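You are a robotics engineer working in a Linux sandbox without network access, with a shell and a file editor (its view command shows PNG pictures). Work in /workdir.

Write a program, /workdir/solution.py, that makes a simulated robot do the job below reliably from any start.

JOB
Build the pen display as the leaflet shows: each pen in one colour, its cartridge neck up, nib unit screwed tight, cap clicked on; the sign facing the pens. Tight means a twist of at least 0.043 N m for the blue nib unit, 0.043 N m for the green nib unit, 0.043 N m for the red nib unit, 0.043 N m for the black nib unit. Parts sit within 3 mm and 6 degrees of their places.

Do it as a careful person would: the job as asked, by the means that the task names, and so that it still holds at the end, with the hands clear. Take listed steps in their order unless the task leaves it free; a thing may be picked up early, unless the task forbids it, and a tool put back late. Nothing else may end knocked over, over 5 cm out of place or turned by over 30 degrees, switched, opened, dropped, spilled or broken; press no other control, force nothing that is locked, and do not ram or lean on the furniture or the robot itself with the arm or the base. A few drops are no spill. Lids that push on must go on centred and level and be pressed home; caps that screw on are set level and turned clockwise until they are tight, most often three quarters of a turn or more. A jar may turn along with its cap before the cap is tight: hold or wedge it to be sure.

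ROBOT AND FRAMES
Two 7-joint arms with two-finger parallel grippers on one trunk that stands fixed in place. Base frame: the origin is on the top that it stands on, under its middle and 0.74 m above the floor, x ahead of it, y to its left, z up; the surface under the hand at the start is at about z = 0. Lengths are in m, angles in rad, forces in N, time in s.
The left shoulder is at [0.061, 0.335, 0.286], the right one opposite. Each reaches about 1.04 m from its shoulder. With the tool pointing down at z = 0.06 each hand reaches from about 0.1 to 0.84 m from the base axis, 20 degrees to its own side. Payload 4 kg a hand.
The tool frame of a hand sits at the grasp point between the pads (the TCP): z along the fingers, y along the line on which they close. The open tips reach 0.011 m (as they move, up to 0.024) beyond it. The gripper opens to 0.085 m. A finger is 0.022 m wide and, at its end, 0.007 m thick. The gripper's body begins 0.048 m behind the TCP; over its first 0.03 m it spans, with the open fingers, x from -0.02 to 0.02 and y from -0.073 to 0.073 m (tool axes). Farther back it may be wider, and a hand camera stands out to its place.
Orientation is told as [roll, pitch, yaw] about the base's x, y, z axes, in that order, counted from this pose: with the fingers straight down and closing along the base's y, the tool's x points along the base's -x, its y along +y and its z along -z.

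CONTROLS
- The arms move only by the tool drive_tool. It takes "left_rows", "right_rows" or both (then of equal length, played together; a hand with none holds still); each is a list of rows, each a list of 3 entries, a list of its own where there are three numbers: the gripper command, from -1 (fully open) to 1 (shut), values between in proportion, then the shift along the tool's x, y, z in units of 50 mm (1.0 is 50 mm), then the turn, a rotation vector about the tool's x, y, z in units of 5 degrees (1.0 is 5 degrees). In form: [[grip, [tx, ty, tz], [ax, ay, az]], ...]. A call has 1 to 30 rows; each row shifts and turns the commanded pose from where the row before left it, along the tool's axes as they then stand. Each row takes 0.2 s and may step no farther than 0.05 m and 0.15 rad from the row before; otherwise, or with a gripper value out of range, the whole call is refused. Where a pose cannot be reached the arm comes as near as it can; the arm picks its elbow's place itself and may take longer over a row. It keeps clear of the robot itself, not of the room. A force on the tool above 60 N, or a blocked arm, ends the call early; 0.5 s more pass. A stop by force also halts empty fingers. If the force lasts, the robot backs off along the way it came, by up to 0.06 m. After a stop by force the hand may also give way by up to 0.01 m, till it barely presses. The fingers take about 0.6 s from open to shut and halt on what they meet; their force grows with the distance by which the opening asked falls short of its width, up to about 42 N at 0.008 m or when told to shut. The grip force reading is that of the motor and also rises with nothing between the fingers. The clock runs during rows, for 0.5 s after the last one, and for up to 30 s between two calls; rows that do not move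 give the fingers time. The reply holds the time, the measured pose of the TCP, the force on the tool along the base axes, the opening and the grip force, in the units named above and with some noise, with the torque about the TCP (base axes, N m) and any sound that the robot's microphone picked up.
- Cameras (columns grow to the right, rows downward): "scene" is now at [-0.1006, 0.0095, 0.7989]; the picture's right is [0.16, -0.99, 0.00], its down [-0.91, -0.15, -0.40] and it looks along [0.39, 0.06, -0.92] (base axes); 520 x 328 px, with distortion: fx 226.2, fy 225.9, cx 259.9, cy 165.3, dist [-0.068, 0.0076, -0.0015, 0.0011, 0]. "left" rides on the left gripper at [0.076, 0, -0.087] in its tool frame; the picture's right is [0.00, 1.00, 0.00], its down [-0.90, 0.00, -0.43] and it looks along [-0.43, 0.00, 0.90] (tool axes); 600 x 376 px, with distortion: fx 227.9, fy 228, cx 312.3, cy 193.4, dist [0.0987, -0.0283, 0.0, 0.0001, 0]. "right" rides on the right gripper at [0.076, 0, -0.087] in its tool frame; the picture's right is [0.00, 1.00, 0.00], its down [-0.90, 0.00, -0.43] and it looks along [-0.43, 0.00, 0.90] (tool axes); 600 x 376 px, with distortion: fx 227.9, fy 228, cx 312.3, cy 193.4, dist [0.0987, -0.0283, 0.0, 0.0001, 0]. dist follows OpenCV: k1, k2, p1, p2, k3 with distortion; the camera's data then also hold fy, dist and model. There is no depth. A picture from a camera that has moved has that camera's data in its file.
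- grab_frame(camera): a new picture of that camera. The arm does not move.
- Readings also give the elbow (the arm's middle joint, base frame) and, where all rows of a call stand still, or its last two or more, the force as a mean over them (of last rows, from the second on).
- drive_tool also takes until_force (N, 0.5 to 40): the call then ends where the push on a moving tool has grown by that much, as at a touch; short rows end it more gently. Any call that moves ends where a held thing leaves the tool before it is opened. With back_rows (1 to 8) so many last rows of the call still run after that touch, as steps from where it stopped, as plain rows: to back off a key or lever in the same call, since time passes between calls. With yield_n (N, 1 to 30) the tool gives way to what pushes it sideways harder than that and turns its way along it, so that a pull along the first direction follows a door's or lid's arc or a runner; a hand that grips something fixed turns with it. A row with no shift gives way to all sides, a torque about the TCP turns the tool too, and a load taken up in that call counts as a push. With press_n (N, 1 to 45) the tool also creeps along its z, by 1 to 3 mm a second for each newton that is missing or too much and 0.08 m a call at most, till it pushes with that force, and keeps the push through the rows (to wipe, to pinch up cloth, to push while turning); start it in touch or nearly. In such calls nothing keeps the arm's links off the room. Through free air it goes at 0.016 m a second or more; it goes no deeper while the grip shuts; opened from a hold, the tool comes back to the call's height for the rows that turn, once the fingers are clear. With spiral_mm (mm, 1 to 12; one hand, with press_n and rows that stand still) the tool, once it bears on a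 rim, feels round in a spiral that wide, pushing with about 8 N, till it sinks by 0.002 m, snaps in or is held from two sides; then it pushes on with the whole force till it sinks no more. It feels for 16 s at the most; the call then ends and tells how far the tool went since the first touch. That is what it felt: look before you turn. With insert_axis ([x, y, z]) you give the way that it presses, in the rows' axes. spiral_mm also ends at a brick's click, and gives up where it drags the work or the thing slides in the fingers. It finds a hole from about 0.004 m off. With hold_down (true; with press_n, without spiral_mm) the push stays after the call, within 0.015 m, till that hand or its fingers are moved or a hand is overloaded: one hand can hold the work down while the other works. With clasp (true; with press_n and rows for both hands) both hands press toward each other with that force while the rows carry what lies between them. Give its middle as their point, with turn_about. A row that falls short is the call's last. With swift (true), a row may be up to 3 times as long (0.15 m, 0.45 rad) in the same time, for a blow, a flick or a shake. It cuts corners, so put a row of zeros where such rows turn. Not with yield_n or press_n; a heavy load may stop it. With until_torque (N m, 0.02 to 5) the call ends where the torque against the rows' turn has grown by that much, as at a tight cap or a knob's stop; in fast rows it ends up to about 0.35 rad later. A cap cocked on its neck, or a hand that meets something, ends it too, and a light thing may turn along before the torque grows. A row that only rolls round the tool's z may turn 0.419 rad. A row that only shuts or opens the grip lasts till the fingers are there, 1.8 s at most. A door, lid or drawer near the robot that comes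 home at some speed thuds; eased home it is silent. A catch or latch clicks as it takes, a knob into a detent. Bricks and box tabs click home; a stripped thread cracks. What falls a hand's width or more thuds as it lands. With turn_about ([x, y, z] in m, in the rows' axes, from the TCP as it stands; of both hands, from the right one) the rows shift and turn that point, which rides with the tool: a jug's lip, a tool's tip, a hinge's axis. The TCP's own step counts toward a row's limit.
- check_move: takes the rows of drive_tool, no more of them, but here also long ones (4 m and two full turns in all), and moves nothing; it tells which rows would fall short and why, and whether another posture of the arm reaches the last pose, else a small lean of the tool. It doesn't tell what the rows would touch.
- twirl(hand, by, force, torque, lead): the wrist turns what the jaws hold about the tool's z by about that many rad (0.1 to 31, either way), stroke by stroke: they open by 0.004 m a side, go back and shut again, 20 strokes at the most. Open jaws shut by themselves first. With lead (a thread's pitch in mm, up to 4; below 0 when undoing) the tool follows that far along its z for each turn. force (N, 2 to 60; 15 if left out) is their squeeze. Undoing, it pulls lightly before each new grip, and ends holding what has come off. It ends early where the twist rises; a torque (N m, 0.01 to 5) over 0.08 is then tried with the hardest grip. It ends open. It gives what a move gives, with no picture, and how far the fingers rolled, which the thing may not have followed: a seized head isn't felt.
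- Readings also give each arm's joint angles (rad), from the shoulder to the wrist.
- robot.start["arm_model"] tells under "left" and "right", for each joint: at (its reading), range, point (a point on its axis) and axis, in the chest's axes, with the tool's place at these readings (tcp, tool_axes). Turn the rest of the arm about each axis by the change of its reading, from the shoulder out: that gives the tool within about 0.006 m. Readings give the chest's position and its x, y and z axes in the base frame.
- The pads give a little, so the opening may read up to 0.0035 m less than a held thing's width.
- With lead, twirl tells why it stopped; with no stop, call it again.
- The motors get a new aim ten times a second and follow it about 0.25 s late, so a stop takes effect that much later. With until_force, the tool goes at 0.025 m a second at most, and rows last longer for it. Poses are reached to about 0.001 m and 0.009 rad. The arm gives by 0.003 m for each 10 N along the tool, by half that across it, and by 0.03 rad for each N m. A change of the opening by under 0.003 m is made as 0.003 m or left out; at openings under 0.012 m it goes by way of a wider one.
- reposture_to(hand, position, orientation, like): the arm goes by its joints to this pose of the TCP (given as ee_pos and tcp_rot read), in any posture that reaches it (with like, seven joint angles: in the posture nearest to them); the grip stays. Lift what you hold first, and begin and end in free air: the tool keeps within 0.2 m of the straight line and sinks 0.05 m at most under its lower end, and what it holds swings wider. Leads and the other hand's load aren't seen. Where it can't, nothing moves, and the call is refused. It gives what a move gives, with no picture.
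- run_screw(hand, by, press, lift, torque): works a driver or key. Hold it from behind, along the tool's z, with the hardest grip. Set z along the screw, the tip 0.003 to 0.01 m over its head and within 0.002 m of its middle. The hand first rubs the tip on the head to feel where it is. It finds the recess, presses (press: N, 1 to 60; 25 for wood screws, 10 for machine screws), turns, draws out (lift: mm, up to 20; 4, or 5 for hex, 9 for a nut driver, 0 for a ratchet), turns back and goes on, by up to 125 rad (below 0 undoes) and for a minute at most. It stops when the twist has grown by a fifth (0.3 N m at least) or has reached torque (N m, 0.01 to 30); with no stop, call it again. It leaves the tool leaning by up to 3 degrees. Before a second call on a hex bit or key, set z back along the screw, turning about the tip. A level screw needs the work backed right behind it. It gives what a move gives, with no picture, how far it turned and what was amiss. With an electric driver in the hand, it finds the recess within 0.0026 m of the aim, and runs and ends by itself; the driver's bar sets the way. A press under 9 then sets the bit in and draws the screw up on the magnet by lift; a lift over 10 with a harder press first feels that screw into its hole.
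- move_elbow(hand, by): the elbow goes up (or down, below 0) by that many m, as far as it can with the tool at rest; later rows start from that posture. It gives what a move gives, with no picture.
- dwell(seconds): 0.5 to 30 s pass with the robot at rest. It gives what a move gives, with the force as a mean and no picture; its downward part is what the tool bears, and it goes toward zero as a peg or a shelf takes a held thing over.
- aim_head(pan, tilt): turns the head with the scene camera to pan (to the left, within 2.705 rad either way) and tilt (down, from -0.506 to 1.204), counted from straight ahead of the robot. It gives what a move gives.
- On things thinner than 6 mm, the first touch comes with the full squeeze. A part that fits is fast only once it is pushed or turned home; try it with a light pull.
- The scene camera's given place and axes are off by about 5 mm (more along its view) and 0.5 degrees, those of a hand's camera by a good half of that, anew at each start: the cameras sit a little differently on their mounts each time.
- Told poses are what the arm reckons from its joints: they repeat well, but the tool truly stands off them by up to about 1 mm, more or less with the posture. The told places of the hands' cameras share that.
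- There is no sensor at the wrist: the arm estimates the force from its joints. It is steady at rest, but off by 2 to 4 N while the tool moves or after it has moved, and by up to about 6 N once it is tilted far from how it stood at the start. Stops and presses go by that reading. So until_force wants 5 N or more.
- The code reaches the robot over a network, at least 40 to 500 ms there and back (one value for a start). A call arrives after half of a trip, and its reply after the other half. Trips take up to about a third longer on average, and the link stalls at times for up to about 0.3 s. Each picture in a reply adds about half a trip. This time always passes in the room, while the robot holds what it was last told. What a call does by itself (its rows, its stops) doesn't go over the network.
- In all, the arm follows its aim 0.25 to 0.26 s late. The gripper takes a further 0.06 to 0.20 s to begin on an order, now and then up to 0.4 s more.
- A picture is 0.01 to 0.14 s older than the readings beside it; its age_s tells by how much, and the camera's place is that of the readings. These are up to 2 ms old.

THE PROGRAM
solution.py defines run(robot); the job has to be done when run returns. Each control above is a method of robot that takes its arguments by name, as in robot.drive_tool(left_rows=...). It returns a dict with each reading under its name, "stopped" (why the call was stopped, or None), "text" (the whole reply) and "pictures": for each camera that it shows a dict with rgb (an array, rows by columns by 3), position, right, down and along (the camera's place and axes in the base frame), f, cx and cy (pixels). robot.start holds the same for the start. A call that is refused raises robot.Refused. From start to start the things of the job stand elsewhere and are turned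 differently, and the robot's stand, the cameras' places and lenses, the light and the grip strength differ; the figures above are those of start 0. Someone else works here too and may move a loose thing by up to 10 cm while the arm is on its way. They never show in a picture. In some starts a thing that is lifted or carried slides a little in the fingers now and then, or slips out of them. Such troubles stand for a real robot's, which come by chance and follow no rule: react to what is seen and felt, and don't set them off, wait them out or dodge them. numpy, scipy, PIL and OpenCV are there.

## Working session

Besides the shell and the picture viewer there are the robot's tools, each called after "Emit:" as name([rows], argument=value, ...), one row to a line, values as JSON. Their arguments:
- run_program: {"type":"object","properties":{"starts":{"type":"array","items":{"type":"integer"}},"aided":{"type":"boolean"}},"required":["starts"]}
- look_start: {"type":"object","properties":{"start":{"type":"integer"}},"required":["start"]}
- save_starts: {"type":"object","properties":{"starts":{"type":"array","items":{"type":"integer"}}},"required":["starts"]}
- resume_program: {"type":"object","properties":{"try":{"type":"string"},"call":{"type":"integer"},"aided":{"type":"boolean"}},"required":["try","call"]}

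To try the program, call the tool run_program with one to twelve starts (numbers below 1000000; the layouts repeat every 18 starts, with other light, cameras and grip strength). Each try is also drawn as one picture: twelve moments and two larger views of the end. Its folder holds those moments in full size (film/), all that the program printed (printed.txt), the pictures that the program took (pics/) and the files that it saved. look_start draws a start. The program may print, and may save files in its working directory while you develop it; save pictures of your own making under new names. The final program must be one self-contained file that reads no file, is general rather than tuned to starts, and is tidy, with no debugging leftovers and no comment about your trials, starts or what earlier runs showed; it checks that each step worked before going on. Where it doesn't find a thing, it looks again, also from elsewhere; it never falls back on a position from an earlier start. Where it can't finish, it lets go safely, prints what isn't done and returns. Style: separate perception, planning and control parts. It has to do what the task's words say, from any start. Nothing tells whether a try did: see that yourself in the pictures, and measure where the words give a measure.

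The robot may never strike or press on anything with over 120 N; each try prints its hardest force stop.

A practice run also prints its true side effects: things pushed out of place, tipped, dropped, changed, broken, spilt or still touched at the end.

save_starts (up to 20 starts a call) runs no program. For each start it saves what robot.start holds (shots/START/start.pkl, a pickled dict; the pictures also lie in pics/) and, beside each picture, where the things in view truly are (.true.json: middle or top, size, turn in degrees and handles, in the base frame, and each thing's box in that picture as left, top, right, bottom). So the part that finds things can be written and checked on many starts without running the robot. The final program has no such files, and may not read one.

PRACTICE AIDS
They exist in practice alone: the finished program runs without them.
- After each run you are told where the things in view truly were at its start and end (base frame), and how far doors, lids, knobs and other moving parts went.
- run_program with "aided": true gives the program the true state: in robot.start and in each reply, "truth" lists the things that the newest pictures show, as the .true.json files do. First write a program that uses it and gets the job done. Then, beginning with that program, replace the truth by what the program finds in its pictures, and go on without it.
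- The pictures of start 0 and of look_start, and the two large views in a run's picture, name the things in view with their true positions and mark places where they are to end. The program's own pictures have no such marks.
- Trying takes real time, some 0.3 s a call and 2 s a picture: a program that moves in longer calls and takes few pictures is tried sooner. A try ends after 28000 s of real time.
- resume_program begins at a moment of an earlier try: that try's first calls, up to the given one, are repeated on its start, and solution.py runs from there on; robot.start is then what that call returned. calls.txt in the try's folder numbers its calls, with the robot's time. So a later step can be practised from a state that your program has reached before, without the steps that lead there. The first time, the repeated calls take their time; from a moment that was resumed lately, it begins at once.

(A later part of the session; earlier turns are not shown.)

```bash
cd /workdir; cat dev/src/54_skills*
```

```text
HOVER, ASIDE = 30 * MM, 22 * MM                 # where a part waits, over and beside its seat, for a last look
WELL_IN, JUST_IN = 6.9 * MM, 10 * MM            # how far above its seat a part that has gone in may come to a stop
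SNUG, POOR = 1.5 * MM, 16                       # the room and the cost at which a grasp becomes doubtful
ROLLING_PRELOAD = 3 * MM                        # the arm's give that bears on a part while it is rolled
TIGHT = 0.1                                     # N m, well over the 0.043 that is asked for
CLICK_FORCES = (12, 19, 26, 33, 40, 45, 45)     # N, tried in turn
THREAD_LEAD, THREAD_TURNS = 2 * MM, 3
PROBES = [0 * X] + [radius * MM * heading(angle * DEG) for radius, angles in (
    (1.2, (0, 180, 90, 270)), (1.9, (45, 225, 135, 315)), (2.8, (0, 180, 90, 270))) for angle in angles]


class Worker(Lookout):
    """The skills of the two hands."""

    def __init__(self, robot):
        super().__init__(robot)
        self.tried = {part: [] for part in self.scene.parts}    # the tool's poses that were used on each part
        self.disputed = set()                                   # parts for which the hand that comes next is to stay
        self.clicked, self.board_shifts_left = set(), 8

    def grasps(self, part, *ignored, hands=None):
        things = self.scene.known(part, *ignored)
        return plan_grasps(hands or self.hands, part, self.scene.seat(part), things, self.tried[part])

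    def approaches(self, part, *ignored, hands=None):
        """The best grasps of a part or, if it is hemmed in, every so often the best ways to draw it out."""
        grasps = self.grasps(part, *ignored, hands=hands)
        cramped = not grasps or (grasps[0].room < SNUG or grasps[0].cost > POOR) and len(self.tried[part]) % 3
        if cramped and axis(part.pose)[2] < 0.5 and part.kind is not SIGN:
            return plan_drags(hands or self.hands, part, self.scene.known(part, *ignored), self.tried[part]) or grasps
        return grasps

    def in_the_way(self, part):
        """A loose part that lies over a part's seat, or is easily taken and makes it hard to get at; or None."""
        def trouble(*ignored):
            return min((option.cost + 3 * isinstance(option, Drag) for option in self.approaches(part, *ignored)),
                       default=np.inf)

        def roomy(thing):
            return any(grasp.room >= SNUG for grasp in self.grasps(thing)[:1])

        over_seat = transform(self.scene.seat(part), np.outer(np.linspace(0, part.kind.length, 10), Z))
        for other in self.scene.loose():
            if other is not part and other.clearance(over_seat).min() < part.shape.high[0] + 8 * MM:
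                return other
        if roomy(part):
            return None
        near = [other for other in self.scene.loose() if other is not part and other.kind is not SIGN
                and np.linalg.norm(other.centre - part.centre) < 0.07 and roomy(other)]
        troubles = {None: trouble() - 3, **{other: trouble(other) for other in near}} if near else {None: 0}
        return min(troubles, key=troubles.get)

    def spread(self, hand, approach):
        """Sets the opening that an approach needs, clear of all things."""
        gap = approach.grip.opening if isinstance(approach, Grasp) else 0
        if clearance(transform(hand.pose, tool_points(round(gap / MM), False)), self.scene.known(), AMPLE) < AMPLE:
            hand.rise(STAND_OFF)
        hand.open(gap)

    def come_near(self, hand, outer, inner):
        """Goes to a pose in front of a part, unless the hand is about there already; False if there is no way."""
        there = hand.off(outer) < 12 * MM and hand.can_follow(interpolate(hand.pose, inner))
        return there or self.reach(hand, outer, [inner])

    def scout(self, hand, options, part, spot):
        """Brings a hand in front of a spot at a part and looks afresh at what lies there.

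        Gives the views, or none if all of the hand's approaches are out of reach.
        """
        side = origin(options[0].stand_off @ CAMERA_IN_TOOL) - spot
        views = [] if part.carrier else self.look(hand, [spot], 0.17, [side])
        if not any(self.reach(hand, option.stand_off, [option.tool]) for option in options if option.hand is hand):
            return []
        views.append(hand.view())
        self.scene.review(spot, views, part)
        return views

    def pick(self, part):
        """Goes near a part and looks at it afresh; then picks it up, or else makes room around it."""
        options = self.approaches(part)
        if (not options or options[0].cost > POOR or len(self.tried[part]) > 4) and self.shift_board(part):
            return None
        if not options:
            self.scene.doubt(part)
            self.look_around(part.last_seen)
            raise Setback(f'no way was found to take hold of the {part.name}')
        hand = options[0].hand
        self.park(hand.other)
        self.spread(hand, options[0])
        if not (views := self.scout(hand, options, part, part.centre)):
            self.tried[part] += [option.tool for option in options if option.hand is hand][:4]
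            raise Setback(f'there was no way to the {part.name}')
        if not self.scene.confirm(part, views):
            self.look_around(part.last_seen)
            raise Setback(f'the {part.name} was not where it had been seen')
        first, options = options[0], self.approaches(part, hands=[hand] if part in self.disputed else None)
        for option in options:
            handy = option.hand is hand and option.cost < options[0].cost + 4
            if handy and self.come_near(hand, option.stand_off, option.tool):
                self.tried[part].append(option.tool)
                self.spread(hand, option)
                return self.take(part, option) if isinstance(option, Grasp) else self.draw_out(part, option)
        self.tried[part].append(first.tool)
        self.disputed.add(part)
        raise Setback(f'the {part.name} called for another approach')

    def take(self, part, grasp):
        """Closes the fingers on a part, checks its width and lifts it."""
        hand, tool, grip = grasp.hand, grasp.tool, grasp.grip
        note('take', part.name, hand.name, grasp.cost, grasp.room / MM, grip.cost, grip.opening / MM)  # DEV
        hand.settle(tool @ shift(-Z * 35 * MM), axis(tool))
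        if hand.feel(tool, 8) and distance(hand.pose, tool) > 2 * MM:
            hand.withdraw()
            raise Setback(f'the fingers met something on the way to the {part.name}')
        hand.open(0)
        note('shut', hand.gap / MM, grip.width / MM, origin(inverse(tool) @ hand.pose) / MM)  # DEV
        if not max(grip.width - 5.7 * MM, EMPTY_GAP) < hand.gap < grip.width + 5.7 * MM:
            hand.open(grip.opening)
            hand.withdraw()
            self.scene.doubt(part)
            self.look_around(part.last_seen)
            raise Setback(f'the fingers did not close on the {part.name}')
        way_out = axis(part.pose) if axis(part.pose)[2] > 0.9 else -axis(tool)
        part.put(hand.pose @ gripped(inverse(hand.pose) @ part.pose, part.kind, hand.gap), hand)
        hand.held = part
        self.scene.doubts[part].clear()
        hand.line(shift(0.09 * way_out) @ hand.pose, 0.02)

    def draw_out(self, part, drag):
        """Rolls or pushes a part that lies against something toward the open."""
        hand, tool = drag.hand, drag.tool
        hand.settle(tool @ shift(-Z * 14 * MM), axis(tool))
        for _ in range(2):
            touched = hand.feel(tool @ shift(Z * 8 * MM * drag.rolling))
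            if down := origin(inverse(tool) @ hand.pose)[2] > -3 * MM:
                break
        note('drag', part.name, hand.name, drag.rolling, drag.cost, drag.move / MM, touched, origin(inverse(tool) @ hand.pose) / MM)  # DEV
        if down and touched >= drag.rolling:
            hand.line(hand.pose @ shift(Z * ROLLING_PRELOAD * drag.rolling))
            hand.line(shift(drag.stroke) @ hand.pose, 2.5 * MM, until_force=15)
            part.put(shift(drag.move / 2) @ part.pose)
        hand.withdraw()
        part.lose()
        self.look_around(part.last_seen)

    def shift_board(self, part):
        """Slides the peg board a little away from a part that it hems in; False if that can't be done."""
        def plan(hands):
            return plan_board_shifts(hands, part, board, self.board_home, scene.known(part, board))

        scene, board = self.scene, self.scene.board
        if not self.board_shifts_left or part.carrier or rides(part, board) or not (options := plan(self.hands)):
            return False
        self.board_shifts_left -= 1
        hand = options[0].hand
        self.park(hand.other)
        if not self.scout(hand, options, part, transform(options[0].tool, fingertip(PEG_WIDTH) * Z)):
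            return False
        drag = next((drag for drag in plan([hand]) if self.come_near(hand, drag.stand_off, drag.tool)), None)
        if drag is None:
            return False
        hand.open(PEG_GAP)
        hand.settle(drag.tool @ shift(-Z * 20 * MM))
        hand.feel(drag.tool, 8)
        if distance(hand.pose, drag.tool) < 3 * MM:
            hand.open(0)
        start = hand.pose
        if abs(hand.gap - PEG_WIDTH) < 3 * MM:
            hand.line(shift(drag.stroke) @ start, 2.5 * MM, until_force=15)
            for thing in [other for other in scene.loose() if rides(other, board)] + [board]:
                thing.put(shift((origin(hand.pose) - origin(start)) * [1, 1, 0]) @ thing.pose)
        note('board', hand.name, hand.gap / MM, drag.move / MM, (origin(hand.pose) - origin(start)) / MM)  # DEV
        moved = distance(hand.pose, start) > 5 * MM
        hand.open(PEG_GAP)
        hand.withdraw()
        part.lose()
        self.look_around(part.last_seen)
        if not moved:
            raise Setback('the peg board did not move')
        return True

    def hand_over(self, giver):
        """Passes a part that is held from the side to the other hand, which takes it by its upper end."""
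        part, taker = giver.held, giver.other
        self.look_across(giver)
        if (relative := takeover(part.kind, part.place, giver.gap)) is None:
            return
        width = top_grip(part.kind)[1]
        taker.withdraw()
        taker.open(width + 14 * MM)
        if not self.reach(giver, offering(giver)):
            raise Setback(f'the {part.name} could not be held out')
        tools = sorted((giver.pose @ relative @ turn(Z * roll) for roll in (0, np.pi)),
                       key=lambda tool: awkwardness(taker, tool))
        tool = next((tool for tool in tools if self.reach(taker, tool @ shift(-Z * 0.065), [tool])), None)
        if tool is None:
            raise Setback(f'the {taker.name} hand could not get to the {part.name}')
        taker.settle(tool @ shift(-Z * 38 * MM), axis(tool))
        if taker.feel(tool, 8) and distance(taker.pose, tool) > 5 * MM:
            taker.withdraw()
            raise Setback(f'the {taker.name} hand met something on the way to the {part.name}')
        taker.open(0)
        note('shut', taker.gap / MM, width / MM, origin(inverse(tool) @ taker.pose) / MM)  # DEV
        if not width - 4 * MM < taker.gap < width + 5.7 * MM:
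            taker.open(width + 14 * MM)
            taker.withdraw()
            raise Setback(f'the {taker.name} hand did not get hold of the {part.name}')
        part.put(taker.pose @ gripped(inverse(taker.pose) @ part.pose, part.kind, taker.gap), taker)
        giver.held, taker.held = None, part
        giver.open(giver.gap + 25 * MM)
        giver.withdraw()

    def set_down(self, hand):
        """Puts what a hand holds down on a free bit of the table."""
        part = hand.held
        self.park(hand.other)
        for tool in free_places(hand, self.scene.known(part)):
            if self.reach(hand, shift(Z * STAND_OFF) @ tool, [tool]):
                hand.line(shift(Z * 15 * MM) @ tool)
                hand.feel(shift(-Z * 4 * MM) @ tool)
                part.put(part.pose)
                hand.open(hand.gap + 14 * MM)
                hand.withdraw()
                return
        raise Setback(f'there was no free place for the {part.name}')

    def put_away(self, hand):
        """Frees a hand. The sign goes back into the rack: on the table it would fall flat and be lost."""
        part, rack = hand.held, self.scene.rack
        if part.kind is not SIGN:
            return self.set_down(hand)
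        self.look_across(hand)
        self.park(hand.other)
        tools = [slot @ inverse(part.place) for slot, carrier in self.scene.usual_places(part) if carrier is rack]
        tool = min(tools, key=lambda tool: constraint(hand, tool))
        if not self.reach(hand, shift(Z * STAND_OFF) @ tool, [tool]):
            raise Setback(f'there was no way back to the rack for the {part.name}')
        self.lower_into_slot(hand, shift(Z * (RACK_TOP - RACK_FLOOR - SIGN.entry + SIGN.seat)) @ tool)
        if hand.above(tool) > JUST_IN / 2:
            hand.rise(STAND_OFF)
            raise Setback(f'the {part.name} did not go back into the rack')
        part.put(tool @ part.place, rack)
        hand.open(hand.gap + 12 * MM)
        hand.withdraw()

    def hover(self, hands, part, place, opening):
        """Brings a hand over a seat as if it held the part at a place in its fingers, and looks at the seat afresh.

        Gives the hand, its view, and the pose in which it would have the part at the seat.
        """
        scene, kind = self.scene, part.kind
        above = shift(Z * (kind.entry - kind.seat + HOVER))
        for hand, yaw in seatings(hands, kind, scene.seat(part), place, opening, scene.known(part)):
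            self.park(hand.other)
            tool = scene.seat(part) @ turn(Z * yaw) @ inverse(place)
            if any(self.reach(hand, above @ tool @ shift(Y * aside), [tool]) for aside in (ASIDE, -ASIDE, 0)):
                view = hand.view()
                if not scene.follow(scene.stand, [view]):
                    self.recover_stand()
                    raise Setback('the stand was not where it had been seen')
                if kind in (CARTRIDGE, NIB, CAP):
                    scene.follow_barrel(part.colour, view)
                fresh = scene.seat(part) @ turn(Z * yaw) @ inverse(place)
                note('hover', hand.name, (origin(fresh) - origin(tool)) / MM)  # DEV
                if distance(fresh, tool) > 10 * MM:
                    raise Setback('the stand had been moved')
                return hand, view, fresh
        raise Setback(f'there was no way to the place of the {part.name}')

    def set_in(self, hand):
        """Lowers the part that a hand holds upright into its seat and lets go of it."""
        part, kind = hand.held, hand.held.kind
        part.place = gripped(part.place, kind, hand.gap, (-1) ** len(self.tried[part]))
        for _ in range(3):
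            self.inspect(hand)
            _, view, tool = self.hover([hand], part, part.place, hand.gap + 12 * MM)
            seat = tool @ part.place
            if kind is SIGN or confirm_held(part, view):
                break
        tool, hand.heard = seat @ inverse(part.place), ''
        self.tried[part].append(tool)
        self.scene.delivered.add(part)
        if kind is SIGN:
            self.lower_into_slot(hand, tool)
        else:
            hand.settle(shift(Z * (kind.entry - kind.seat + 4 * MM)) @ tool)
            (self.lower_into_hole if kind in (BARREL, BOTTLE) else self.lower_onto_pen)(hand, tool)
        if hand.above(tool) > JUST_IN:
            hand.rise(kind.entry - kind.seat + HOVER - hand.above(tool))
            raise Setback(f'the {part.name} did not go in')
        if 'snap' in hand.heard:
            self.clicked.add(part)
        part.put(shift(Z * THREAD_LEAD * THREAD_TURNS * (kind is NIB)) @ self.scene.seat(part), self.scene.stand)
        hand.open(hand.gap + 12 * MM)
        hand.withdraw()

    @staticmethod
    def lower_into_hole(hand, tool):
        """Feels a part down into a hole of the stand, and rubs round for the hole if it lands on the rim."""
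        hand.feel(shift(-Z * 3 * MM) @ tool)
        note('lowered', hand.held.name, (origin(hand.pose) - origin(tool)) / MM, hand.gap / MM)  # DEV
        if hand.above(tool) > JUST_IN:
            hand.wait(2, press_n=8, spiral_mm=3, insert_axis=(-hand.pose[2, :3]).tolist())
            note('spiral', (origin(hand.pose) - origin(tool)) / MM)  # DEV

    @staticmethod
    def lower_onto_pen(hand, tool):
        """Feels a part down onto a pen, spot by spot until it goes in, or else where it went deepest.

        The pen would lean along with rubbing, so the part is lifted between tries. A cartridge is only tried on
        its barrel's rim: farther out it could go down beside the barrel.
        """
        def goes_in(aside):
            if heights:
                hand.rise(4 * MM)
                hand.line(shift(aside + Z * (hand.above(tool) + 2 * MM)) @ tool)
            hand.feel(shift(aside - Z * 3 * MM) @ tool)
            note('lowered', hand.held.name, aside / MM, (origin(hand.pose) - origin(tool)) / MM)  # DEV
            heights.append(hand.above(tool))
            return heights[-1] < enough

        kind, heights = hand.held.kind, []
        spots, enough = (PROBES[:5], kind.entry - kind.seat - 4 * MM) if kind is CARTRIDGE else (PROBES, WELL_IN)
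        if not any(map(goes_in, spots)) and min(heights) < JUST_IN:
            goes_in(spots[np.argmin(heights)])

    def lower_into_slot(self, hand, tool):
        """Leads the sign into its slot by one lower corner, and levels it with that corner at the slot's end."""
        def at(*way):
            return corner_first(tool @ sign.place, *way) @ inverse(sign.place)

        def room(pose):
            body = transform(pose, tool_points(3, False))
            return min(hand.arm.ease(pose), clearance(body, self.scene.known(sign), 0.03))

        sign = hand.held
        side = max((1, -1), key=lambda side: room(at(side, 15, 0, -8, 15)))
        hand.settle(at(side, 15, 0, -8, 26))
        for across in (0, 0.9, -0.9, 1.7, -1.7, 0.4, -0.4, 2.5, -2.5, 3.3, -3.3):
            if across:
                hand.rise(4 * MM)
                hand.line(at(side, 15, across, -8, 27))
            hand.feel(at(side, 15, across, -8, 14))
            note('corner', side, across, (origin(hand.pose) - origin(at(side, 15, 0, -8, 0))) / MM)  # DEV
            if hand.above(at(side, 15, across, -8, 14)) < 4 * MM:
                levelling = zip((12, 9, 6, 4, 2, 0), (-5, -2, 0, 1, 1.5, 1.5))
                hand.move([at(side, tilt, across, along, 14) for tilt, along in levelling], until_force=12)
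                note('levelled', (origin(hand.pose) - origin(tool)) / MM, rotation_of(inverse(tool) @ hand.pose) / DEG)  # DEV
                hand.feel(at(side, 0, across, 0.5, -3), 8)
                note('lowered', (origin(hand.pose) - origin(tool)) / MM)  # DEV
                break

    def screw(self, nib):
        """Screws a nib unit that sits on its barrel tight: until the twist has risen twice in a row."""
        grip, width = top_grip(NIB)
        hand, _, tool = self.hover(self.hands, nib, inverse(grip), width + 12 * MM)
        hand.open(width + 12 * MM)
        height = origin(nib.pose)[2] - origin(self.scene.seat(nib))[2]
        hand.settle(shift(Z * (height + 25 * MM)) @ tool)
        if hand.feel(shift(Z * height) @ tool, 8) and hand.above(tool) > height + 3 * MM:
            hand.withdraw()
            raise Setback(f'the fingers met something on the way to the {nib.name}')
        nib.put(self.scene.seat(nib), self.scene.stand)
        stops, left = 0, 2 * np.pi * THREAD_TURNS + 2
        for _ in range(6):
            reply = hand.call('twirl', hand=hand.name, by=max(left, 3), force=20, torque=TIGHT, lead=THREAD_LEAD / MM)
            rolled, twisted = reply['fingers rolled'], 'twist' in (reply['stopped'] or '')
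            note('twirl', rolled, reply['stopped'], hand.gap / MM, (origin(hand.pose) - origin(tool)) / MM)  # DEV
            left, stops = left - rolled, (stops + 1 if rolled < 0.5 else 1) * twisted
            if stops == 2 or hand.gap < width + 4 * MM:
                break
        hand.command = 1 - 2 * hand.gap / OPEN_GAP
        hand.withdraw()
        if hand.gap < width + 4 * MM:
            self.scene.doubt(nib)
        if stops < 2:
            raise Setback(f'the {nib.name} did not come tight')

    def press(self, part):
        """Feels for a part's top with the shut fingertips and presses it home, a cap until it clicks."""
        place = inverse(pose_along(Z * (part.kind.length + fingertip(0)), -Z, Y))
        hand, _, tool = self.hover(self.hands, part, place, 0)
        hand.open(0)
        hand.settle(shift(Z * (JUST_IN + 4 * MM)) @ tool)
        hand.heard = ''
        hand.feel(shift(-Z * 8 * MM) @ tool)
        if hand.above(tool) < -5 * MM:
            hand.rise(STAND_OFF)
            self.scene.doubt(part)
            raise Setback(f'the {part.name} was not felt in its place')
        clicks = part.kind is CAP and part not in self.clicked
        for force in CLICK_FORCES if clicks else CLICK_FORCES[:1]:
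            if 'snap' not in hand.heard and (clicks or hand.above(tool) > 2 * MM):
                hand.move([shift(Z * hand.above(tool)) @ tool] * 8, press_n=force)
                note('press', force, hand.heard, (origin(hand.pose) - origin(tool)) / MM)  # DEV
        height = hand.above(tool)
        note('pressed', part.name, height / MM)  # DEV
        if 'snap' in hand.heard:
            self.clicked.add(part)
        hand.rise(STAND_OFF)
        if height > 3 * MM or part.kind is CAP and part not in self.clicked:
            raise Setback(f'the {part.name} did not go home')
```

```bash
cd /workdir; cat dev/src/24_parts*; cat dev/src/00_head*
```

```text
def evidence(views, shape, pose, others=(), least_seen=0.5, crosswise=0.0):
    """How clearly the pictures show a shape's edges at a pose, each with the right colour inside; up to 1.

    Edges count only if they run so far crosswise to its axis, from 0 for any to 1 for square.
    """
    total, weight, whole = 0.0, 0.0, 1e-6
    for view in views:
        eye = transform(inverse(pose), view.eye)
        pixel = np.linalg.norm(eye - shape.centre) / view.focal[0]
        points, across, inner, outer = shape.outline(eye, 0.7 * pixel)
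        seen = view.sees(transform(pose, points), others) & (np.abs(across[:, 2]) >= crosswise)
        pixels = view.project(transform(pose, [points - 1.2 * pixel * across, points + 1.2 * pixel * across]))
        for material in set(inner):
            for beyond in set(outer[inner == material]):
                group = (inner == material) & (outer == beyond)
                inside, outside = sample(view.likeness(material), pixels[:, group & seen])
                size = np.sqrt(group.sum())
                total += softened(inside - outside).sum() / size
                weight, whole = weight + len(inside) / size, whole + size
    return float(total / max(weight, least_seen * whole))


def resemblance(views, kind, colour, ends, axes, reach):
    """A quick estimate of the evidence for a part in many placements, given by their lower ends and axes."""
    def step(material, inside, outside):
        inner, outer = sample(view.likeness(material or colour), view.project(np.array([inside, outside])))
        return softened(inner - outer)

    def surface(height, angle, margin=0.0):
        radius = np.maximum(kind.radius(height) + margin, 0)
        return ends + height * axes + radius * (np.cos(angle) * front + np.sin(angle) * side)

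    total = 0
    for view in views:
        toward = view.eye - ends - kind.length / 2 * axes
        side = unit(np.cross(axes, toward))
        front = np.cross(side, axes)
        gap = max(reach, 1.1 * np.linalg.norm(toward[0]) / view.focal[0])
        rising = np.sum(toward * axes, axis=1, keepdims=True) > 0
        score, weight = 0, 0
        for low, high, _, _, material in kind.profile:
            heights = (low + midpoints(high - low, 9) * (high - low))[:, None, None] * MM
            sides = np.array([step(material, surface(heights, angle, -gap), surface(heights, angle, gap))
                              for angle in (-np.pi / 2, np.pi / 2)])
            share = np.sqrt(high - low) * (2 if material and colour == 'black' else 1)
            score, weight = score + share * (sides.mean((0, 1)) + sides.min(0).mean(0)) / 2, weight + share
            if material:
                angles = np.array([-0.9, 0, 0.9])[:, None, None]
                inside = surface((low + high) / 2 * MM, angles)
                for height in (low * MM - gap, high * MM + gap):
                    if 0 < height < kind.length:
                        steps = step(material, inside, surface(height, angles))
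                        score, weight = score + 2.5 * (steps.mean(0) + steps.min(0)), weight + 5
        for height, sign, material in ((0, -1, kind.profile[0][4]), (kind.length - 1e-5, 1, kind.profile[-1][4])):
            rim = np.array([surface(height, angle + np.pi * (rising == (sign > 0))) for angle in (-0.7, 0, 0.7)])
            outward = sign * gap * unit(np.cross(toward, side))
            score, weight = score + 3 * step(material, rim - outward, rim + outward).mean(0), weight + 3
        total = total + score / weight
    return total / len(views)


def colour_spots(views, colour, others, count=8):
    """The places low over the table where the pictures agree on a small patch of a colour, the clearest first."""
    heights = np.array([7, 14, 21, 28, 35, 44, 56]) * MM
    totals, weights = [0] * len(heights), [0.4] * len(heights)
    for view in views:
        for layer, height in enumerate(heights):
            pixels = view.project(map_points(height))
            seen, level = sample(view.open_mask, pixels), sample(view.likeness(colour), pixels)
            level = cv2.GaussianBlur(np.where(seen, np.maximum(level, 0.15 * level), 2), (0, 0), 0.8)
            patches = cv2.morphologyEx(level, cv2.MORPH_TOPHAT, np.ones((15, 15)))
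            totals[layer], weights[layer] = totals[layer] + seen * np.minimum(patches, 0.6), weights[layer] + seen
    maps = np.array([cv2.GaussianBlur(total / weight, (0, 0), 1.5) for total, weight in zip(totals, weights)])
    cells = np.argwhere((maps == ndimage.maximum_filter(maps, (11, 9, 9))) & (maps > 0.04))
    spots = np.c_[MAP_X[cells[:, 1]], MAP_Y[cells[:, 2]], heights[cells[:, 0]]][np.argsort(-maps[tuple(cells.T)])]
    for thing in others:
        spots = spots[thing.clearance(spots) > (-6 * MM if thing.shape is BOARD else 4 * MM if thing.kind else 1 * MM)]
    return spots[:count]


def views_of_spot(views, spot, others, radius=0.02):
    """The nearest few views that show a place and its surroundings."""
    around = spot + np.array([0 * X, X, -X, Y, -Y]) * radius
    clear = [view for view in views if view.sees(around).all() and view.sees(spot[None], others, 0)[0]]
    return sorted(clear, key=lambda view: np.linalg.norm(view.eye - spot))[:5]


def directions(tilts, yaws):
    """Unit vectors at these angles from the vertical and around it."""
    return np.stack(np.broadcast_arrays(np.sin(tilts) * np.cos(yaws), np.sin(tilts) * np.sin(yaws), np.cos(tilts)), -1)


class Ground:
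    """The heights of the table and of the furniture on it around a spot."""

    def __init__(self, spot, things):
        self.corner = spot[:2] - 0.08
        cells = np.stack(np.meshgrid(np.arange(80), np.arange(80)), -1).reshape(-1, 2)
        points, eye = np.c_[self.corner + cells * 2 * MM, np.zeros(len(cells))], spot * [1, 1, 0] + 10 * Z
        shares = [thing.shape.cast(*(transform(inverse(thing.pose), p) for p in (eye, points)))[1]
                  for thing in things if thing.shape in (STAND, RACK, BOARD)]
        self.heights = np.float32(10 * (1 - np.min(shares + [np.ones(len(cells))], axis=0))).reshape(80, 80)

    def lowest(self, kind, places, tilts, yaws):
        """The height of a part's middle where it is let down, at each of these places and in these directions."""
        along, down = directions(tilts, yaws), directions(tilts + np.pi / 2, yaws)
        heights = np.unique(np.r_[np.linspace(0, kind.length, 6), [section[1] * MM for section in kind.profile]] - 1e-5)
        rims = np.array([(height - kind.length / 2) * along + kind.radius(height) * down for height in heights])
        return (sample(self.heights, (places + rims[..., :2] - self.corner) / (2 * MM)) - rims[..., 2]).max(0)

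    def resting(self, kind, places, yaws):
        """The tilt at which a part comes to lie at each place, and the height of its middle."""
        tilts = np.arange(63, 127, 4.5) * DEG
        heights = self.lowest(kind, places, tilts[:, None], yaws)
        return tilts[heights.argmin(0)], heights.min(0)


def guesses(kind, spot, ground, random):
    """Placements to begin a search with, lying, upright and leaning: rows of x, y, yaw, tilt and lift."""
    yaws, along, across = np.mgrid[0:2 * np.pi:10 * DEG, -0.4:0.41:0.07, -3:4].reshape(3, -1)
    places = spot[:2] + (along * kind.length * np.array([np.cos(yaws), np.sin(yaws)])
                         + across * 3.3 * MM * np.array([-np.sin(yaws), np.cos(yaws)])).T
    lying = np.c_[places, yaws, ground.resting(kind, places, yaws)[0], 0 * yaws]
    upright = np.mgrid[-7:8, -7:8, 0:3, :1, :1].reshape(5, -1).T * [2.5 * MM, 2.5 * MM, 120 * DEG, 0, 0]
    upright[:, :2] += spot[:2]
    leaning = random.permutation(lying)[:400] + random.normal(0, [0, 0, 0, 30 * DEG, 6 * MM], (400, 5))
    return np.vstack([lying, upright, leaning])


def placements(views, kind, colour, spot, ground):
    """A few different poses of a part near a spot, with their scores, from a random search that favours rest."""
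    random = np.random.default_rng(0)
    tries = guesses(kind, spot, ground, random)
    rounds = ((2, 3.5, 24), (1.6, 2.7, 16), (1.2, 2, 10), (0.8, 1.6, 6), (0.5, 1.3, 4), (0, 1.2, 4))
    for spread, reach, families in rounds:
        places, yaws, tilts, lifts = tries[:, :2], tries[:, 2], tries[:, 3], np.abs(tries[:, 4])
        axes, heights = directions(tilts, yaws), ground.lowest(kind, places, tilts, yaws) + lifts
        ends = np.c_[places, heights] - kind.length / 2 * axes
        unrest = np.minimum(np.abs(heights - ground.resting(kind, places, yaws)[1]), lifts + 0.03 * np.abs(tilts))
        scores = resemblance(views, kind, colour, ends, axes, reach * MM) - 0.15 * np.tanh(unrest / (8 * MM))
        left, best = np.argsort(-scores), []
        while len(left) and len(best) < families:
            best.append(left[0])
            apart = [np.linalg.norm(end[left] - end[left[0]], axis=1) for end in (ends, ends + kind.length * axes)]
            left = left[np.maximum(*apart) > 6 * MM]
        best = list(dict.fromkeys(best + [np.argmax(scores - np.abs(tilts))]))
        if scores[best[0]] < 0.1:
            break
        children = np.repeat(tries[best], 400 // len(best), axis=0)
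        noise = random.normal(0, spread, children.shape) * [MM, MM, 3 * DEG, 1.5 * DEG, 0.4 * MM]
        tries = np.vstack([tries[best], children + noise])
    return [(pose_along(ends[i], axes[i], heading(yaws[i] + np.pi / 2)), float(scores[i])) for i in best]


LYING, STANDING, LEANING_IN_HOLE = slack(2, 1, 4, 6), slack(2, 0.7, 0.3, 1), slack(2, 1, 3, 6)
FAINT, DISTINCT, CLEAR = 0.25, 0.4, 0.5     # scores at which a part counts as seen, ever more surely


def colour_lead(views, part, pose, others):
    """By how much the middle of a pen part looks more like its own colour than like that of any other pen."""
    heights = [low + share * (high - low) for low, high, *_, material in part.kind.profile if not material
               for share in midpoints(high - low, 3)]
    points = transform(pose, np.outer(heights, Z) * MM)
    seen = np.vstack([sample(view.image, view.project(points[view.sees(points, others, 0)])) for view in views])
    if not len(seen):
        return 0.0
    leads = {colour: 0.06 if colour == 'black' else np.percentile(likeness(seen, colour), 65) for colour in PENS}
    return leads.pop(part.colour) - max(leads.values())


def print_lead(views, sign, pose, others):
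    """How much the sign's front looks like its print, and its back doesn't."""
    points, leads = transform(pose, np.mgrid[:1, -30:31:20, 50:96:15].reshape(3, -1).T * MM), [0.0]
    for view in views:
        facing = unit(view.eye - points.mean(0)) @ pose[:3, 0]
        seen = sample(view.likeness(sign.colour), view.project(points[view.sees(points, others, 0)]))
        leads += list(np.sign(facing) * (seen - 0.25)) if abs(facing) > 0.2 else []
    return np.mean(leads)


def weighed(views, part, pose, sigmas, others, reaches=(2, 1.5)):
    """A pose of a part fitted to the pictures, and a score up to 1 for how clearly it is seen there."""
    pose = fit(views, part.shape, pose, sigmas, others, reaches)[0]
    lead = 0 if part.kind is BOTTLE else (print_lead if part.kind is SIGN else colour_lead)(views, part, pose, others)
    doubt = lead * (2 if part.kind in (BARREL, CARTRIDGE) else 5)
    return pose, float(evidence(views, part.shape, pose, others) * np.clip(1 + doubt, 0.4, 1))


def match_part(views, part, spot, others):
    """The best pose for a loose part near a spot, and its score."""
    options = placements(views, part.kind, part.colour, spot, Ground(spot, others))
    matches = [(options[0][0], 0.0)]
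    for pose, rough in options:
        upright = axis(pose)[2] > np.cos(12 * DEG)
        if rough > max(0.1, options[0][1] - (0.3 if upright else 0.15)):
            start = shift(origin(pose) + (axis(pose) - Z) * part.kind.length / 2) if upright else pose
            pose, score = weighed(views, part, start, STANDING if upright else LYING, others)
            matches.append((pose, score if upright else min(score + 0.1, 0.7 * score + 0.3 * rough)))
    return max(matches, key=lambda match: match[1])


def match_leaning(views, part, upright, others):
    """The best pose for a part that leans in a hole of the rack, given how it would stand there, and its score."""
    axes = directions(*np.mgrid[3:22:2, 0:360:10].reshape(2, -1) * DEG)
    ends = origin(upright) + (Z - axes) * (RACK_TOP - RACK_FLOOR) / 2
    best = resemblance(views, part.kind, part.colour, ends, axes, 2 * MM).argmax()
    return max((weighed(views, part, pose_along(ends[best], axes[best], heading(yaw * DEG)), LEANING_IN_HOLE, others)
                for yaw in (0, 20, 40)), key=lambda match: match[1])


def overlap(thing, pose, other, other_pose):
    """Whether two parts, or two pieces of furniture, would run through each other at these poses."""
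    if thing.kind is None:
        outlines = (np.float32(transform(place, rectangle(*np.c_[shape.low, shape.high][:2].ravel(), 0))[:, :2] / MM)
                    for shape, place in ((thing.shape, pose), (other.shape, other_pose)))
        return cv2.intersectConvexConvex(*outlines)[0] * MM ** 2 > 0.002
    core = transform(pose, np.outer(np.linspace(0.1, 0.9, 9), thing.kind.length * Z))
    return other.shape.clearance(transform(inverse(other_pose), core)).min() < 1 * MM


def share_out(options, least):
    """The best choice among the matches of several things in which no two overlap and each has a least score."""
    lists = [[(None, least, None)] + sorted(matches, key=lambda match: -match[1])[:4] for matches in options.values()]
    for choice in sorted(itertools.product(*lists), key=lambda choice: -sum(match[1] for match in choice)):
        found = {thing: match for thing, match in zip(options, choice) if match[0] is not None}
        if not any(overlap(a, found[a][0], b, found[b][0]) for a, b in itertools.combinations(found, 2)):
            return found
    return {}
"""Builds the pen display that the leaflet shows, with a two-armed robot.

The leaflet's steps are: barrels into the stand, cartridges neck up, nib units screwed on, caps clicked on,
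ink bottles into their wells, and the sign into its slot with its print toward the pens.

The file has five parts: geometry, models of the things, perception, planning and control. The job at the end
ties them together. Poses are 4 x 4 matrices in the base frame, and lengths are in metres unless told otherwise.
"""
import functools
import itertools
from dataclasses import dataclass, replace

import cv2
import numpy as np
from scipy import ndimage
from scipy.spatial.transform import Rotation

MM = 0.001
DEG = np.pi / 180
X, Y, Z = np.eye(3)


# ======================================================================================================
# Geometry
# ======================================================================================================

def unit(vectors):
    vectors = np.asarray(vectors, float)
    return vectors / np.maximum(np.linalg.norm(vectors, axis=-1, keepdims=True), 1e-12)


def angle_between(a, b):
    return float(np.arccos(np.clip(unit(a) @ unit(b), -1, 1)))


def skew(v):
    """The matrix of the cross product with a vector."""
    return np.array([[0, -v[2], v[1]], [v[2], 0, -v[0]], [-v[1], v[0], 0]])


def shift(vector):
    pose = np.eye(4)
    pose[:3, 3] = vector
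    return pose


def turn(rotation_vector):
    pose = np.eye(4)
    angle = np.linalg.norm(rotation_vector)
    if angle > 1e-12:
        k = skew(np.asarray(rotation_vector) / angle)
        pose[:3, :3] += np.sin(angle) * k + (1 - np.cos(angle)) * k @ k
    return pose


def rotation_of(pose):
    return Rotation.from_matrix(pose[:3, :3]).as_rotvec()


def inverse(pose):
    result = np.eye(4)
    result[:3, :3] = pose[:3, :3].T
    result[:3, 3] = -pose[:3, 3] @ pose[:3, :3]
    return result


def transform(pose, points):
    return np.asarray(points) @ pose[:3, :3].T + pose[:3, 3]


def origin(pose):
    return pose[:3, 3]


def axis(pose):
    return pose[:3, 2]


def yaw_of(pose):
    return float(np.arctan2(pose[1, 0], pose[0, 0]))


def on_table(pose):
    """The level pose on the table that lies under a pose."""
    return shift(origin(pose) * [1, 1, 0]) @ turn(Z * yaw_of(pose))


def heading(angle):
    """The level direction at an angle from x."""
    return np.array([np.cos(angle), np.sin(angle), 0.0])


def pose_along(position, z_axis, x_hint):
    """The pose at a position with the given z axis and its x axis as near to the hint as can be."""
    pose = shift(position)
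    pose[:3, 2] = unit(z_axis)
    pose[:3, 1] = unit(np.cross(z_axis, x_hint))
    pose[:3, 0] = np.cross(pose[:3, 1], pose[:3, 2])
    return pose


def swing(a, b):
    """The rotation vector of the shortest turn from one direction to another."""
    return unit(np.cross(a, b)) * angle_between(a, b)


def distance(a, b):
    return float(np.linalg.norm(origin(a) - origin(b)))


def distance_from_segment(points, a, b):
    """How near any of the points comes to the segment between two ends."""
    shares = np.clip((points - a) @ (b - a) / ((b - a) @ (b - a)), 0, 1)
    return float(np.linalg.norm(points - a - np.outer(shares, b - a), axis=1).min())
```

```bash
cd /workdir; grep -c "" runs/035_*/log.txt; grep "Setback" runs/035_*/log.txt | cut -c1-160; cat dev/lg.sh; cat dev/src/10_shapes*
```

```text
runs/035_start181/log.txt:769
runs/035_start182/log.txt:764
runs/035_start183/log.txt:705
runs/035_start184/log.txt:710
runs/035_start185/log.txt:753
runs/035_start186/log.txt:696
runs/035_start187/log.txt:688
runs/035_start188/log.txt:727
runs/035_start190/log.txt:752
runs/035_start191/log.txt:682
runs/035_start194/log.txt:757
runs/035_start207/log.txt:837
runs/035_start181/log.txt: 913 1535.8 PRINT Setback: the black nib unit called for another approach.
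runs/035_start182/log.txt:1251 2042.8 PRINT Setback: the black cap was not where it had been seen.
runs/035_start184/log.txt: 653 1109.9 PRINT Setback: the blue nib unit called for another approach.
runs/035_start185/log.txt:1532 2490.1 PRINT Setback: the teal sign did not go in.
runs/035_start186/log.txt:1167 2138.7 PRINT Setback: the black cap called for another approach.
runs/035_start194/log.txt: 922 1535.0 PRINT Setback: the black nib unit was not made out in the fingers.
runs/035_start194/log.txt:1301 2132.3 PRINT Setback: the red cap slipped out of the fingers.
runs/035_start207/log.txt: 823 1604.4 PRINT Setback: the peg board did not move.
runs/035_start207/log.txt: 872 1694.7 PRINT Setback: the fingers did not close on the green nib unit.
runs/035_start207/log.txt: 914 1786.8 PRINT Setback: the peg board did not move.
runs/035_start207/log.txt: 956 1876.2 PRINT Setback: the peg board did not move.
runs/035_start207/log.txt:1262 2503.2 PRINT Setback: the red cap could not be looked at.
runs/035_start207/log.txt:1264 2506.2 PRINT Setback: the red cap could not be looked at.
runs/035_start207/log.txt:1317 2598.1 PRINT Setback: the blue cap called for another approach.
runs/035_start207/log.txt:1489 2874.0 PRINT Setback: the green cap called for another approach.
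#!/bin/bash
# lg.sh RUN from to [pattern to drop]
awk -v a=${2:-0} -v b=${3:-99999} '$1+0>=a && $1+0<=b && $2 ~ /^[0-9.]+$/' /workdir/runs/$1/log.txt | grep -Ev "${4:-settle|follow|move_elbow}" | sed -E 's/ +/ /g; s/\[ /[/g; s/ \]/]/g' | cut -c1-${W:-150}


# ======================================================================================================
# Models of the things and of the gripper
# ======================================================================================================

class Piece:
    """A convex solid between two polygons with the same number of corners."""

    def __init__(self, bottom, top, material):
        self.bottom, self.top, self.material = np.array(bottom, float), np.array(top, float), material
        self.corners = np.vstack([self.bottom, self.top])
        base, ahead = self.bottom, np.roll(self.bottom, -1, axis=0)
        lid = np.cross(base[1] - base[0], base[2] - base[0])
        normals = unit(np.vstack([np.cross(ahead - base, self.top - base), lid, lid]))
        anchors = np.vstack([base, base[0], self.top[0]])
        normals *= np.sign(np.sum((anchors - self.corners.mean(0)) * normals, axis=1))[:, None]
        self.normals, self.offsets = normals, np.sum(normals * anchors, axis=1)

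    def moved(self, pose):
        return Piece(transform(pose, self.bottom), transform(pose, self.top), self.material)

    def edges(self):
        """Each edge as its two ends and the normals of its two faces."""
        count = len(self.bottom)
        for i in range(count):
            j = (i + 1) % count
            yield self.bottom[j], self.top[j], self.normals[i], self.normals[j]
            yield self.bottom[i], self.bottom[j], self.normals[i], self.normals[count]
            yield self.top[i], self.top[j], self.normals[i], self.normals[count + 1]

    def faces(self):
        """Each face as quadrilaterals, with its normal."""
        count = len(self.bottom)
        for i in range(count):
            j = (i + 1) % count
            yield (self.bottom[i], self.bottom[j], self.top[j], self.top[i]), self.normals[i]
        for ring, normal in ((self.bottom, self.normals[count]), (self.top, self.normals[count + 1])):
            for i in range(count // 2 - 1):
                yield (ring[i], ring[i + 1], ring[-i - 2], ring[-i - 1]), normal


def polygon(radius, z, sides=24):
    """A regular polygon with a flat toward +x; the radius is that of its flats."""
    angles = (np.arange(sides) + 0.5) * 2 * np.pi / sides
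    radius = radius / np.cos(np.pi / sides) if sides < 12 else radius
    return np.c_[radius * np.cos(angles), radius * np.sin(angles), np.full(sides, z)]


def rectangle(x0, x1, y0, y1, z):
    return np.array([[x0, y0, z], [x1, y0, z], [x1, y1, z], [x0, y1, z]], float)


def bevelled(x, y, bevel, z):
    """A rectangle of these half sides with its corners cut off."""
    half = [(x - bevel, -y), (x, bevel - y), (x, y - bevel), (x - bevel, y)]
    return np.array([(side * a, side * b, z) for side in (1, -1) for a, b in half], float)


def lathe(z0, z1, r0, r1, material, sides=24):
    """A cylinder or cone around z, given in millimetres."""
    return Piece(polygon(r0, z0, sides) * MM, polygon(r1, z1, sides) * MM, material)


def box(xs, ys, zs, material):
    """A box, given by its ranges in millimetres."""
    return Piece(rectangle(*xs, *ys, zs[0]) * MM, rectangle(*xs, *ys, zs[1]) * MM, material)


def extruded(half_width, outline, material='black'):
    """A prism along x, given by its outline in millimetres."""
    return Piece(*(np.array([(x, y, z) for y, z in outline]) * MM for x in (-half_width, half_width)), material)


def midpoints(length, spacing):
    """The middles of the equal steps that divide a length at about a spacing, as shares of it."""
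    count = max(1, round(length / spacing))
    return (np.arange(count) + 0.5) / count


class Shape:
    """A union of convex pieces. Marks are outlines by which it is found, its top face lying to their left."""

    def __init__(self, pieces, marks=(), spacing=2 * MM):
        self.pieces, self.marks, self.spacing = pieces, marks, spacing
        self.materials = np.array([piece.material for piece in pieces] + [''])
        self.normals = np.vstack([piece.normals for piece in pieces])
        self.offsets = np.concatenate([piece.offsets for piece in pieces])
        self.firsts = np.cumsum([0] + [len(piece.offsets) for piece in pieces[:-1]])
        corners = np.vstack([piece.corners for piece in pieces])
        self.low, self.high = corners.min(0), corners.max(0)
        self.centre = (self.low + self.high) / 2
        self.radius = np.linalg.norm(corners - self.centre, axis=1).max()

    def clearance(self, points):
        """A lower bound on each point's distance from the shape, negative inside."""
        heights = points @ self.normals.T - self.offsets
        return np.maximum.reduceat(heights, self.firsts, axis=1).min(1)

    def cast(self, eye, points, margin=0.0):
        """What the rays from the eye through the points meet first: its material, and the share of the way to it."""
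        rate = (points - eye) @ self.normals.T
        crossing = (self.offsets + margin - self.normals @ eye) / np.where(rate == 0, 1e-12, rate)
        enter = np.maximum.reduceat(np.where(rate < 0, crossing, 0), self.firsts, axis=1)
        leave = np.minimum.reduceat(np.where(rate >= 0, crossing, np.inf), self.firsts, axis=1)
        enter = np.c_[np.where(enter < leave, enter, np.inf), np.full(len(points), 1e6)]
        return self.materials[enter.argmin(1)], enter.min(1)

    def edges(self):
        """Points along the marks, or else along all edges: each with its direction and its faces' normals."""
        if self.marks:
            lines = [(a, b, Z, -Z) for mark in self.marks for a, b in zip(mark, np.roll(mark, -1, axis=0))]
        else:
            lines = [edge for piece in self.pieces for edge in piece.edges()]
        samples = [(a + share * (b - a), unit(b - a), first, second) for a, b, first, second in lines
                   for share in midpoints(np.linalg.norm(b - a), self.spacing)]
        return np.array(samples).transpose(1, 0, 2)

    def outline(self, eye, pixel):
        """The edges seen from the eye: points, directions across them, and the materials behind and ahead."""
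        points, along, first, second = self.edges
        rays = points - eye
        across = unit(np.cross(rays, along))
        if self.marks:
            return points, across, np.full(len(points), self.materials[0]), np.full(len(points), '')
        facing = np.array([np.sum(normal * rays, axis=1) < 0 for normal in (first, second)])
        sharp = np.sum(first * second, axis=1) < 0.7
        keep = (facing[0] != facing[1]) | (facing[0] & sharp)
        points, across = points[keep], across[keep]
        seen = self.cast(eye, points, -0.3 * MM)[1] > 1 - 0.5 * MM / np.linalg.norm(points - eye, axis=1)
        behind, ahead = (self.cast(eye, points + side * pixel * across)[0] for side in (-1, 1))
        flip = behind == ''
        across[flip] *= -1
        behind, ahead = np.where(flip, ahead, behind), np.where(flip, behind, ahead)
        keep = seen & (behind != ahead)
        return points[keep], across[keep], behind[keep], ahead[keep]

    @functools.cache
    def hull(self, step):
        """Points along all edges and across all faces, for collision checks."""
        points = []
        for piece in self.pieces:
            for (a, b, c, d), _ in piece.faces():
                u = np.linspace(0, 1, 2 + int(np.linalg.norm(b - a) / step))[:, None, None]
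                v = np.linspace(0, 1, 2 + int(np.linalg.norm(d - a) / step))[None, :, None]
                points.append(((a + u * (b - a)) * (1 - v) + (d + u * (c - d)) * v).reshape(-1, 3))
        points = np.vstack(points)
        points = points[np.unique(np.round(points / (step / 3)), axis=0, return_index=True)[1]]
        return points[self.clearance(points) > -0.5 * MM]


# The robot.
OPEN_GAP = 0.0853
CAMERA_IN_TOOL = pose_along([0.076, 0, -0.087], [-0.43, 0, 0.903], Y)


def fingertip(gap):
    """How far the fingertips reach beyond the TCP at an opening."""
    return 0.011 + np.sqrt(0.0575 ** 2 - (gap / 2 - 0.0057) ** 2) - 0.044


@functools.cache
def gripper(gap_mm):
    """The palm, the fingers and their links at an opening, in the tool's frame."""
    pad, tip = gap_mm / 2, fingertip(gap_mm * MM) / MM
    knuckle = (63 + 0.11 * gap_mm, -63 - 0.26 * gap_mm)
    links = ((11, [(pad, tip), (pad + 7.5, tip), (pad + 7.5, tip - 38), (pad, tip - 38)]),
             (12, [(pad + 3, tip - 6), (pad + 12.5, tip - 6), (pad + 31, tip - 47), (pad + 3, tip - 50)]),
             (19, [(pad + 1, tip - 39), (pad + 14, tip - 39), (21, -84), (7, -84)]),
             (15, [(pad + 19, tip - 51), (pad + 31, tip - 47), knuckle, (30, -90)]))
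    pieces = [extruded(width, [(side * y, z) for y, z in outline]) for width, outline in links for side in (1, -1)]
    return Shape(pieces + [extruded(14, [(-20, -50), (20, -50), (42, -82), (42, -105), (-42, -105), (-42, -82)])])


WRIST = Shape([lathe(-310, -100, 40, 40, 'white', 12), box((35, 102), (-15, 15), (-130, -84), 'black'),
               box((-56, -28), (-20, 20), (-125, -85), 'black'), box((35, 82), (-47, 47), (-165, -135), 'white')])
CAMERA_CORNERS = np.vstack([piece.corners for piece in WRIST.pieces[1::2]])
LIMB, COLUMN = Shape([lathe(0, 420, 50, 50, 'white', 12)]), Shape([lathe(0, 700, 58, 58, 'white', 12)])
MAST = Shape([Piece(polygon(60, 0, 12) * MM, polygon(40, 800, 12) * MM - 0.1 * X, 'black')])

# The stand, and the places on it that the leaflet gives to each colour.
PENS = ('blue', 'green', 'red', 'black')
INKS = ('purple', 'orange')
STAND_TOP, STAND_FLOOR = 30 * MM, 8 * MM
PEN_HOLES = {colour: np.array([x, -30, 0]) * MM for colour, x in zip(PENS, (-72, -24, 24, 72))}
INK_WELLS = {colour: np.array([x, 27, 0]) * MM for colour, x in zip(INKS, (-85, 85))}
SIGN_SLOT = np.array([0, 35, 0]) * MM

STAND = Shape([box((-120, 120), (-60, 60), (0, 30), 'white')], spacing=3 * MM, marks=[
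    rectangle(-120, 120, -60, 60, 30) * MM, rectangle(-46, 46, -2.1, 2.1, 30)[::-1] * MM + SIGN_SLOT,
    *(polygon(9, 30, 6)[::-1] * MM + hole for hole in PEN_HOLES.values()),
    *(polygon(18, 30)[::-1] * MM + well for well in INK_WELLS.values())])

# The rack of the barrels, cartridges and sign; the peg board of the other parts; the tray and the propped leaflet.
BOARD_TOP, RACK_TOP, RACK_FLOOR, PEG_WIDTH = 12 * MM, 24 * MM, 6 * MM, 10.4 * MM
ROWS = [[np.array([x, y, 0]) * MM for x in (-75, -25, 25, 75)] for y in (0, -52)]
RACK_SLOT = np.array([0, 58, 0]) * MM
RACK = Shape([box((-105, 105), (-80, 80), (0, 24), 'wood')], [rectangle(-105, 105, -80, 80, 24) * MM], 4 * MM)
BOARD = Shape([box((-105, 105), (-80, 80), (0, 12), 'wood')]
              + [lathe(12, 24, 5.2, 5.2, 'wood', 12).moved(shift(place)) for row in ROWS for place in row],
              [rectangle(-105, 105, -80, 80, 12) * MM], 4 * MM)
TRAY = Shape([Piece(bevelled(146, 111, 10, 0) * MM, bevelled(152, 117, 10, 44) * MM, 'grey'),
              Piece(rectangle(-135, 135, -100, 100, 44) * MM, rectangle(-80, 80, -45, 45, 115) * MM, 'grey')],
             [rectangle(-152, 152, -117, 117, 44) * MM, rectangle(-145, 145, -110, 110, 44)[::-1] * MM], 5 * MM)
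LEANING = shift([0, -0.0965, 0.003]) @ turn(X * 54 * DEG)
LEAFLET = Shape([extruded(210, [(-97, 0), (97, 0), (95, 266), (-97, 3)], 'white')], spacing=5 * MM, marks=[
    transform(LEANING, rectangle(-210, 210, 0, 325, 0) * MM),
    transform(LEANING, rectangle(31, 177, 12, 77, 0)[::-1] * MM)])


@dataclass(frozen=True)
class Kind:
    """A kind of part. Its origin is the middle of its lower end; lengths in the profile are millimetres."""
    name: str
    colours: tuple
    profile: tuple      # sections from below: (from, to, lower radius, upper radius, material or None for its colour)
    seat: float         # the height of its lower end in the finished display
    entry: float        # the height at which its lower end meets what takes it
    top_grip: float     # how far above its lower end the fingertips are when it is held from above
    flats: int = 0      # how many flat sides it has, one of them toward +x; none if it is round

    @property
    def length(self):
        return self.profile[-1][1] * MM

    def radius(self, height):
        heights = np.ravel([(low, high - 1e-6) for low, high, *_ in self.profile]) * MM
        return np.interp(height, heights, np.ravel([section[2:4] for section in self.profile]) * MM)

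    def width(self, low, high):
        """Its greatest thickness between two heights."""
        return 2 * self.radius(np.linspace(low, high, 20)).max()

    @functools.cache
    def shape(self, colour):
        if self is SIGN:
            return Shape([box((-1.5, 1.3), (-45, 45), (0, 110), 'white'), box((1.3, 1.5), (-45, 45), (0, 110), colour)])
        return Shape([lathe(*size, material or colour, 24 if material or not self.flats else self.flats)
                      for *size, material in self.profile])


BARREL = Kind('barrel', PENS, ((0, 78, 8.5, 8.5, None), (78, 86, 6, 6, 'gold')), STAND_FLOOR, STAND_TOP, 56 * MM, 6)
CARTRIDGE = Kind('cartridge', PENS, ((0, 65, 3.4, 3.4, None), (65, 73, 3.2, 3.2, 'white')), 34.5 * MM, 94 * MM, 58 * MM)
NIB = Kind('nib unit', PENS, ((0, 3, 8.6, 8.6, 'gold'), (3, 14, 8.5, 8.5, None), (14, 24, 6.2, 6.2, None),
                              (24, 32, 6.2, 5.2, None), (32, 51, 3.6, 1, 'gold')), 86.5 * MM, 107.5 * MM, 18 * MM)
CAP = Kind('cap', PENS, ((0, 3, 8.7, 8.7, None), (3, 7, 9, 9, 'gold'), (7, 44, 8.8, 8.7, None),
                         (44, 47, 8.7, 6.5, None)), 100 * MM, 138 * MM, 25 * MM)
BOTTLE = Kind('ink bottle', INKS, ((0, 13.5, 17, 17, None), (13.5, 30, 17.2, 17.2, 'white'), (30, 34, 17, 17, None),
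                                   (34, 42, 17, 12, None), (42, 58.5, 13, 13, None)), STAND_FLOOR, STAND_TOP, 43 * MM)
SIGN = Kind('sign', ('teal',), ((0, 110, 1.5, 1.5, None),), STAND_FLOOR, STAND_TOP, 85 * MM, 2)
LEAFLET_STEPS = (BARREL, CARTRIDGE, NIB, CAP, BOTTLE, SIGN)
```

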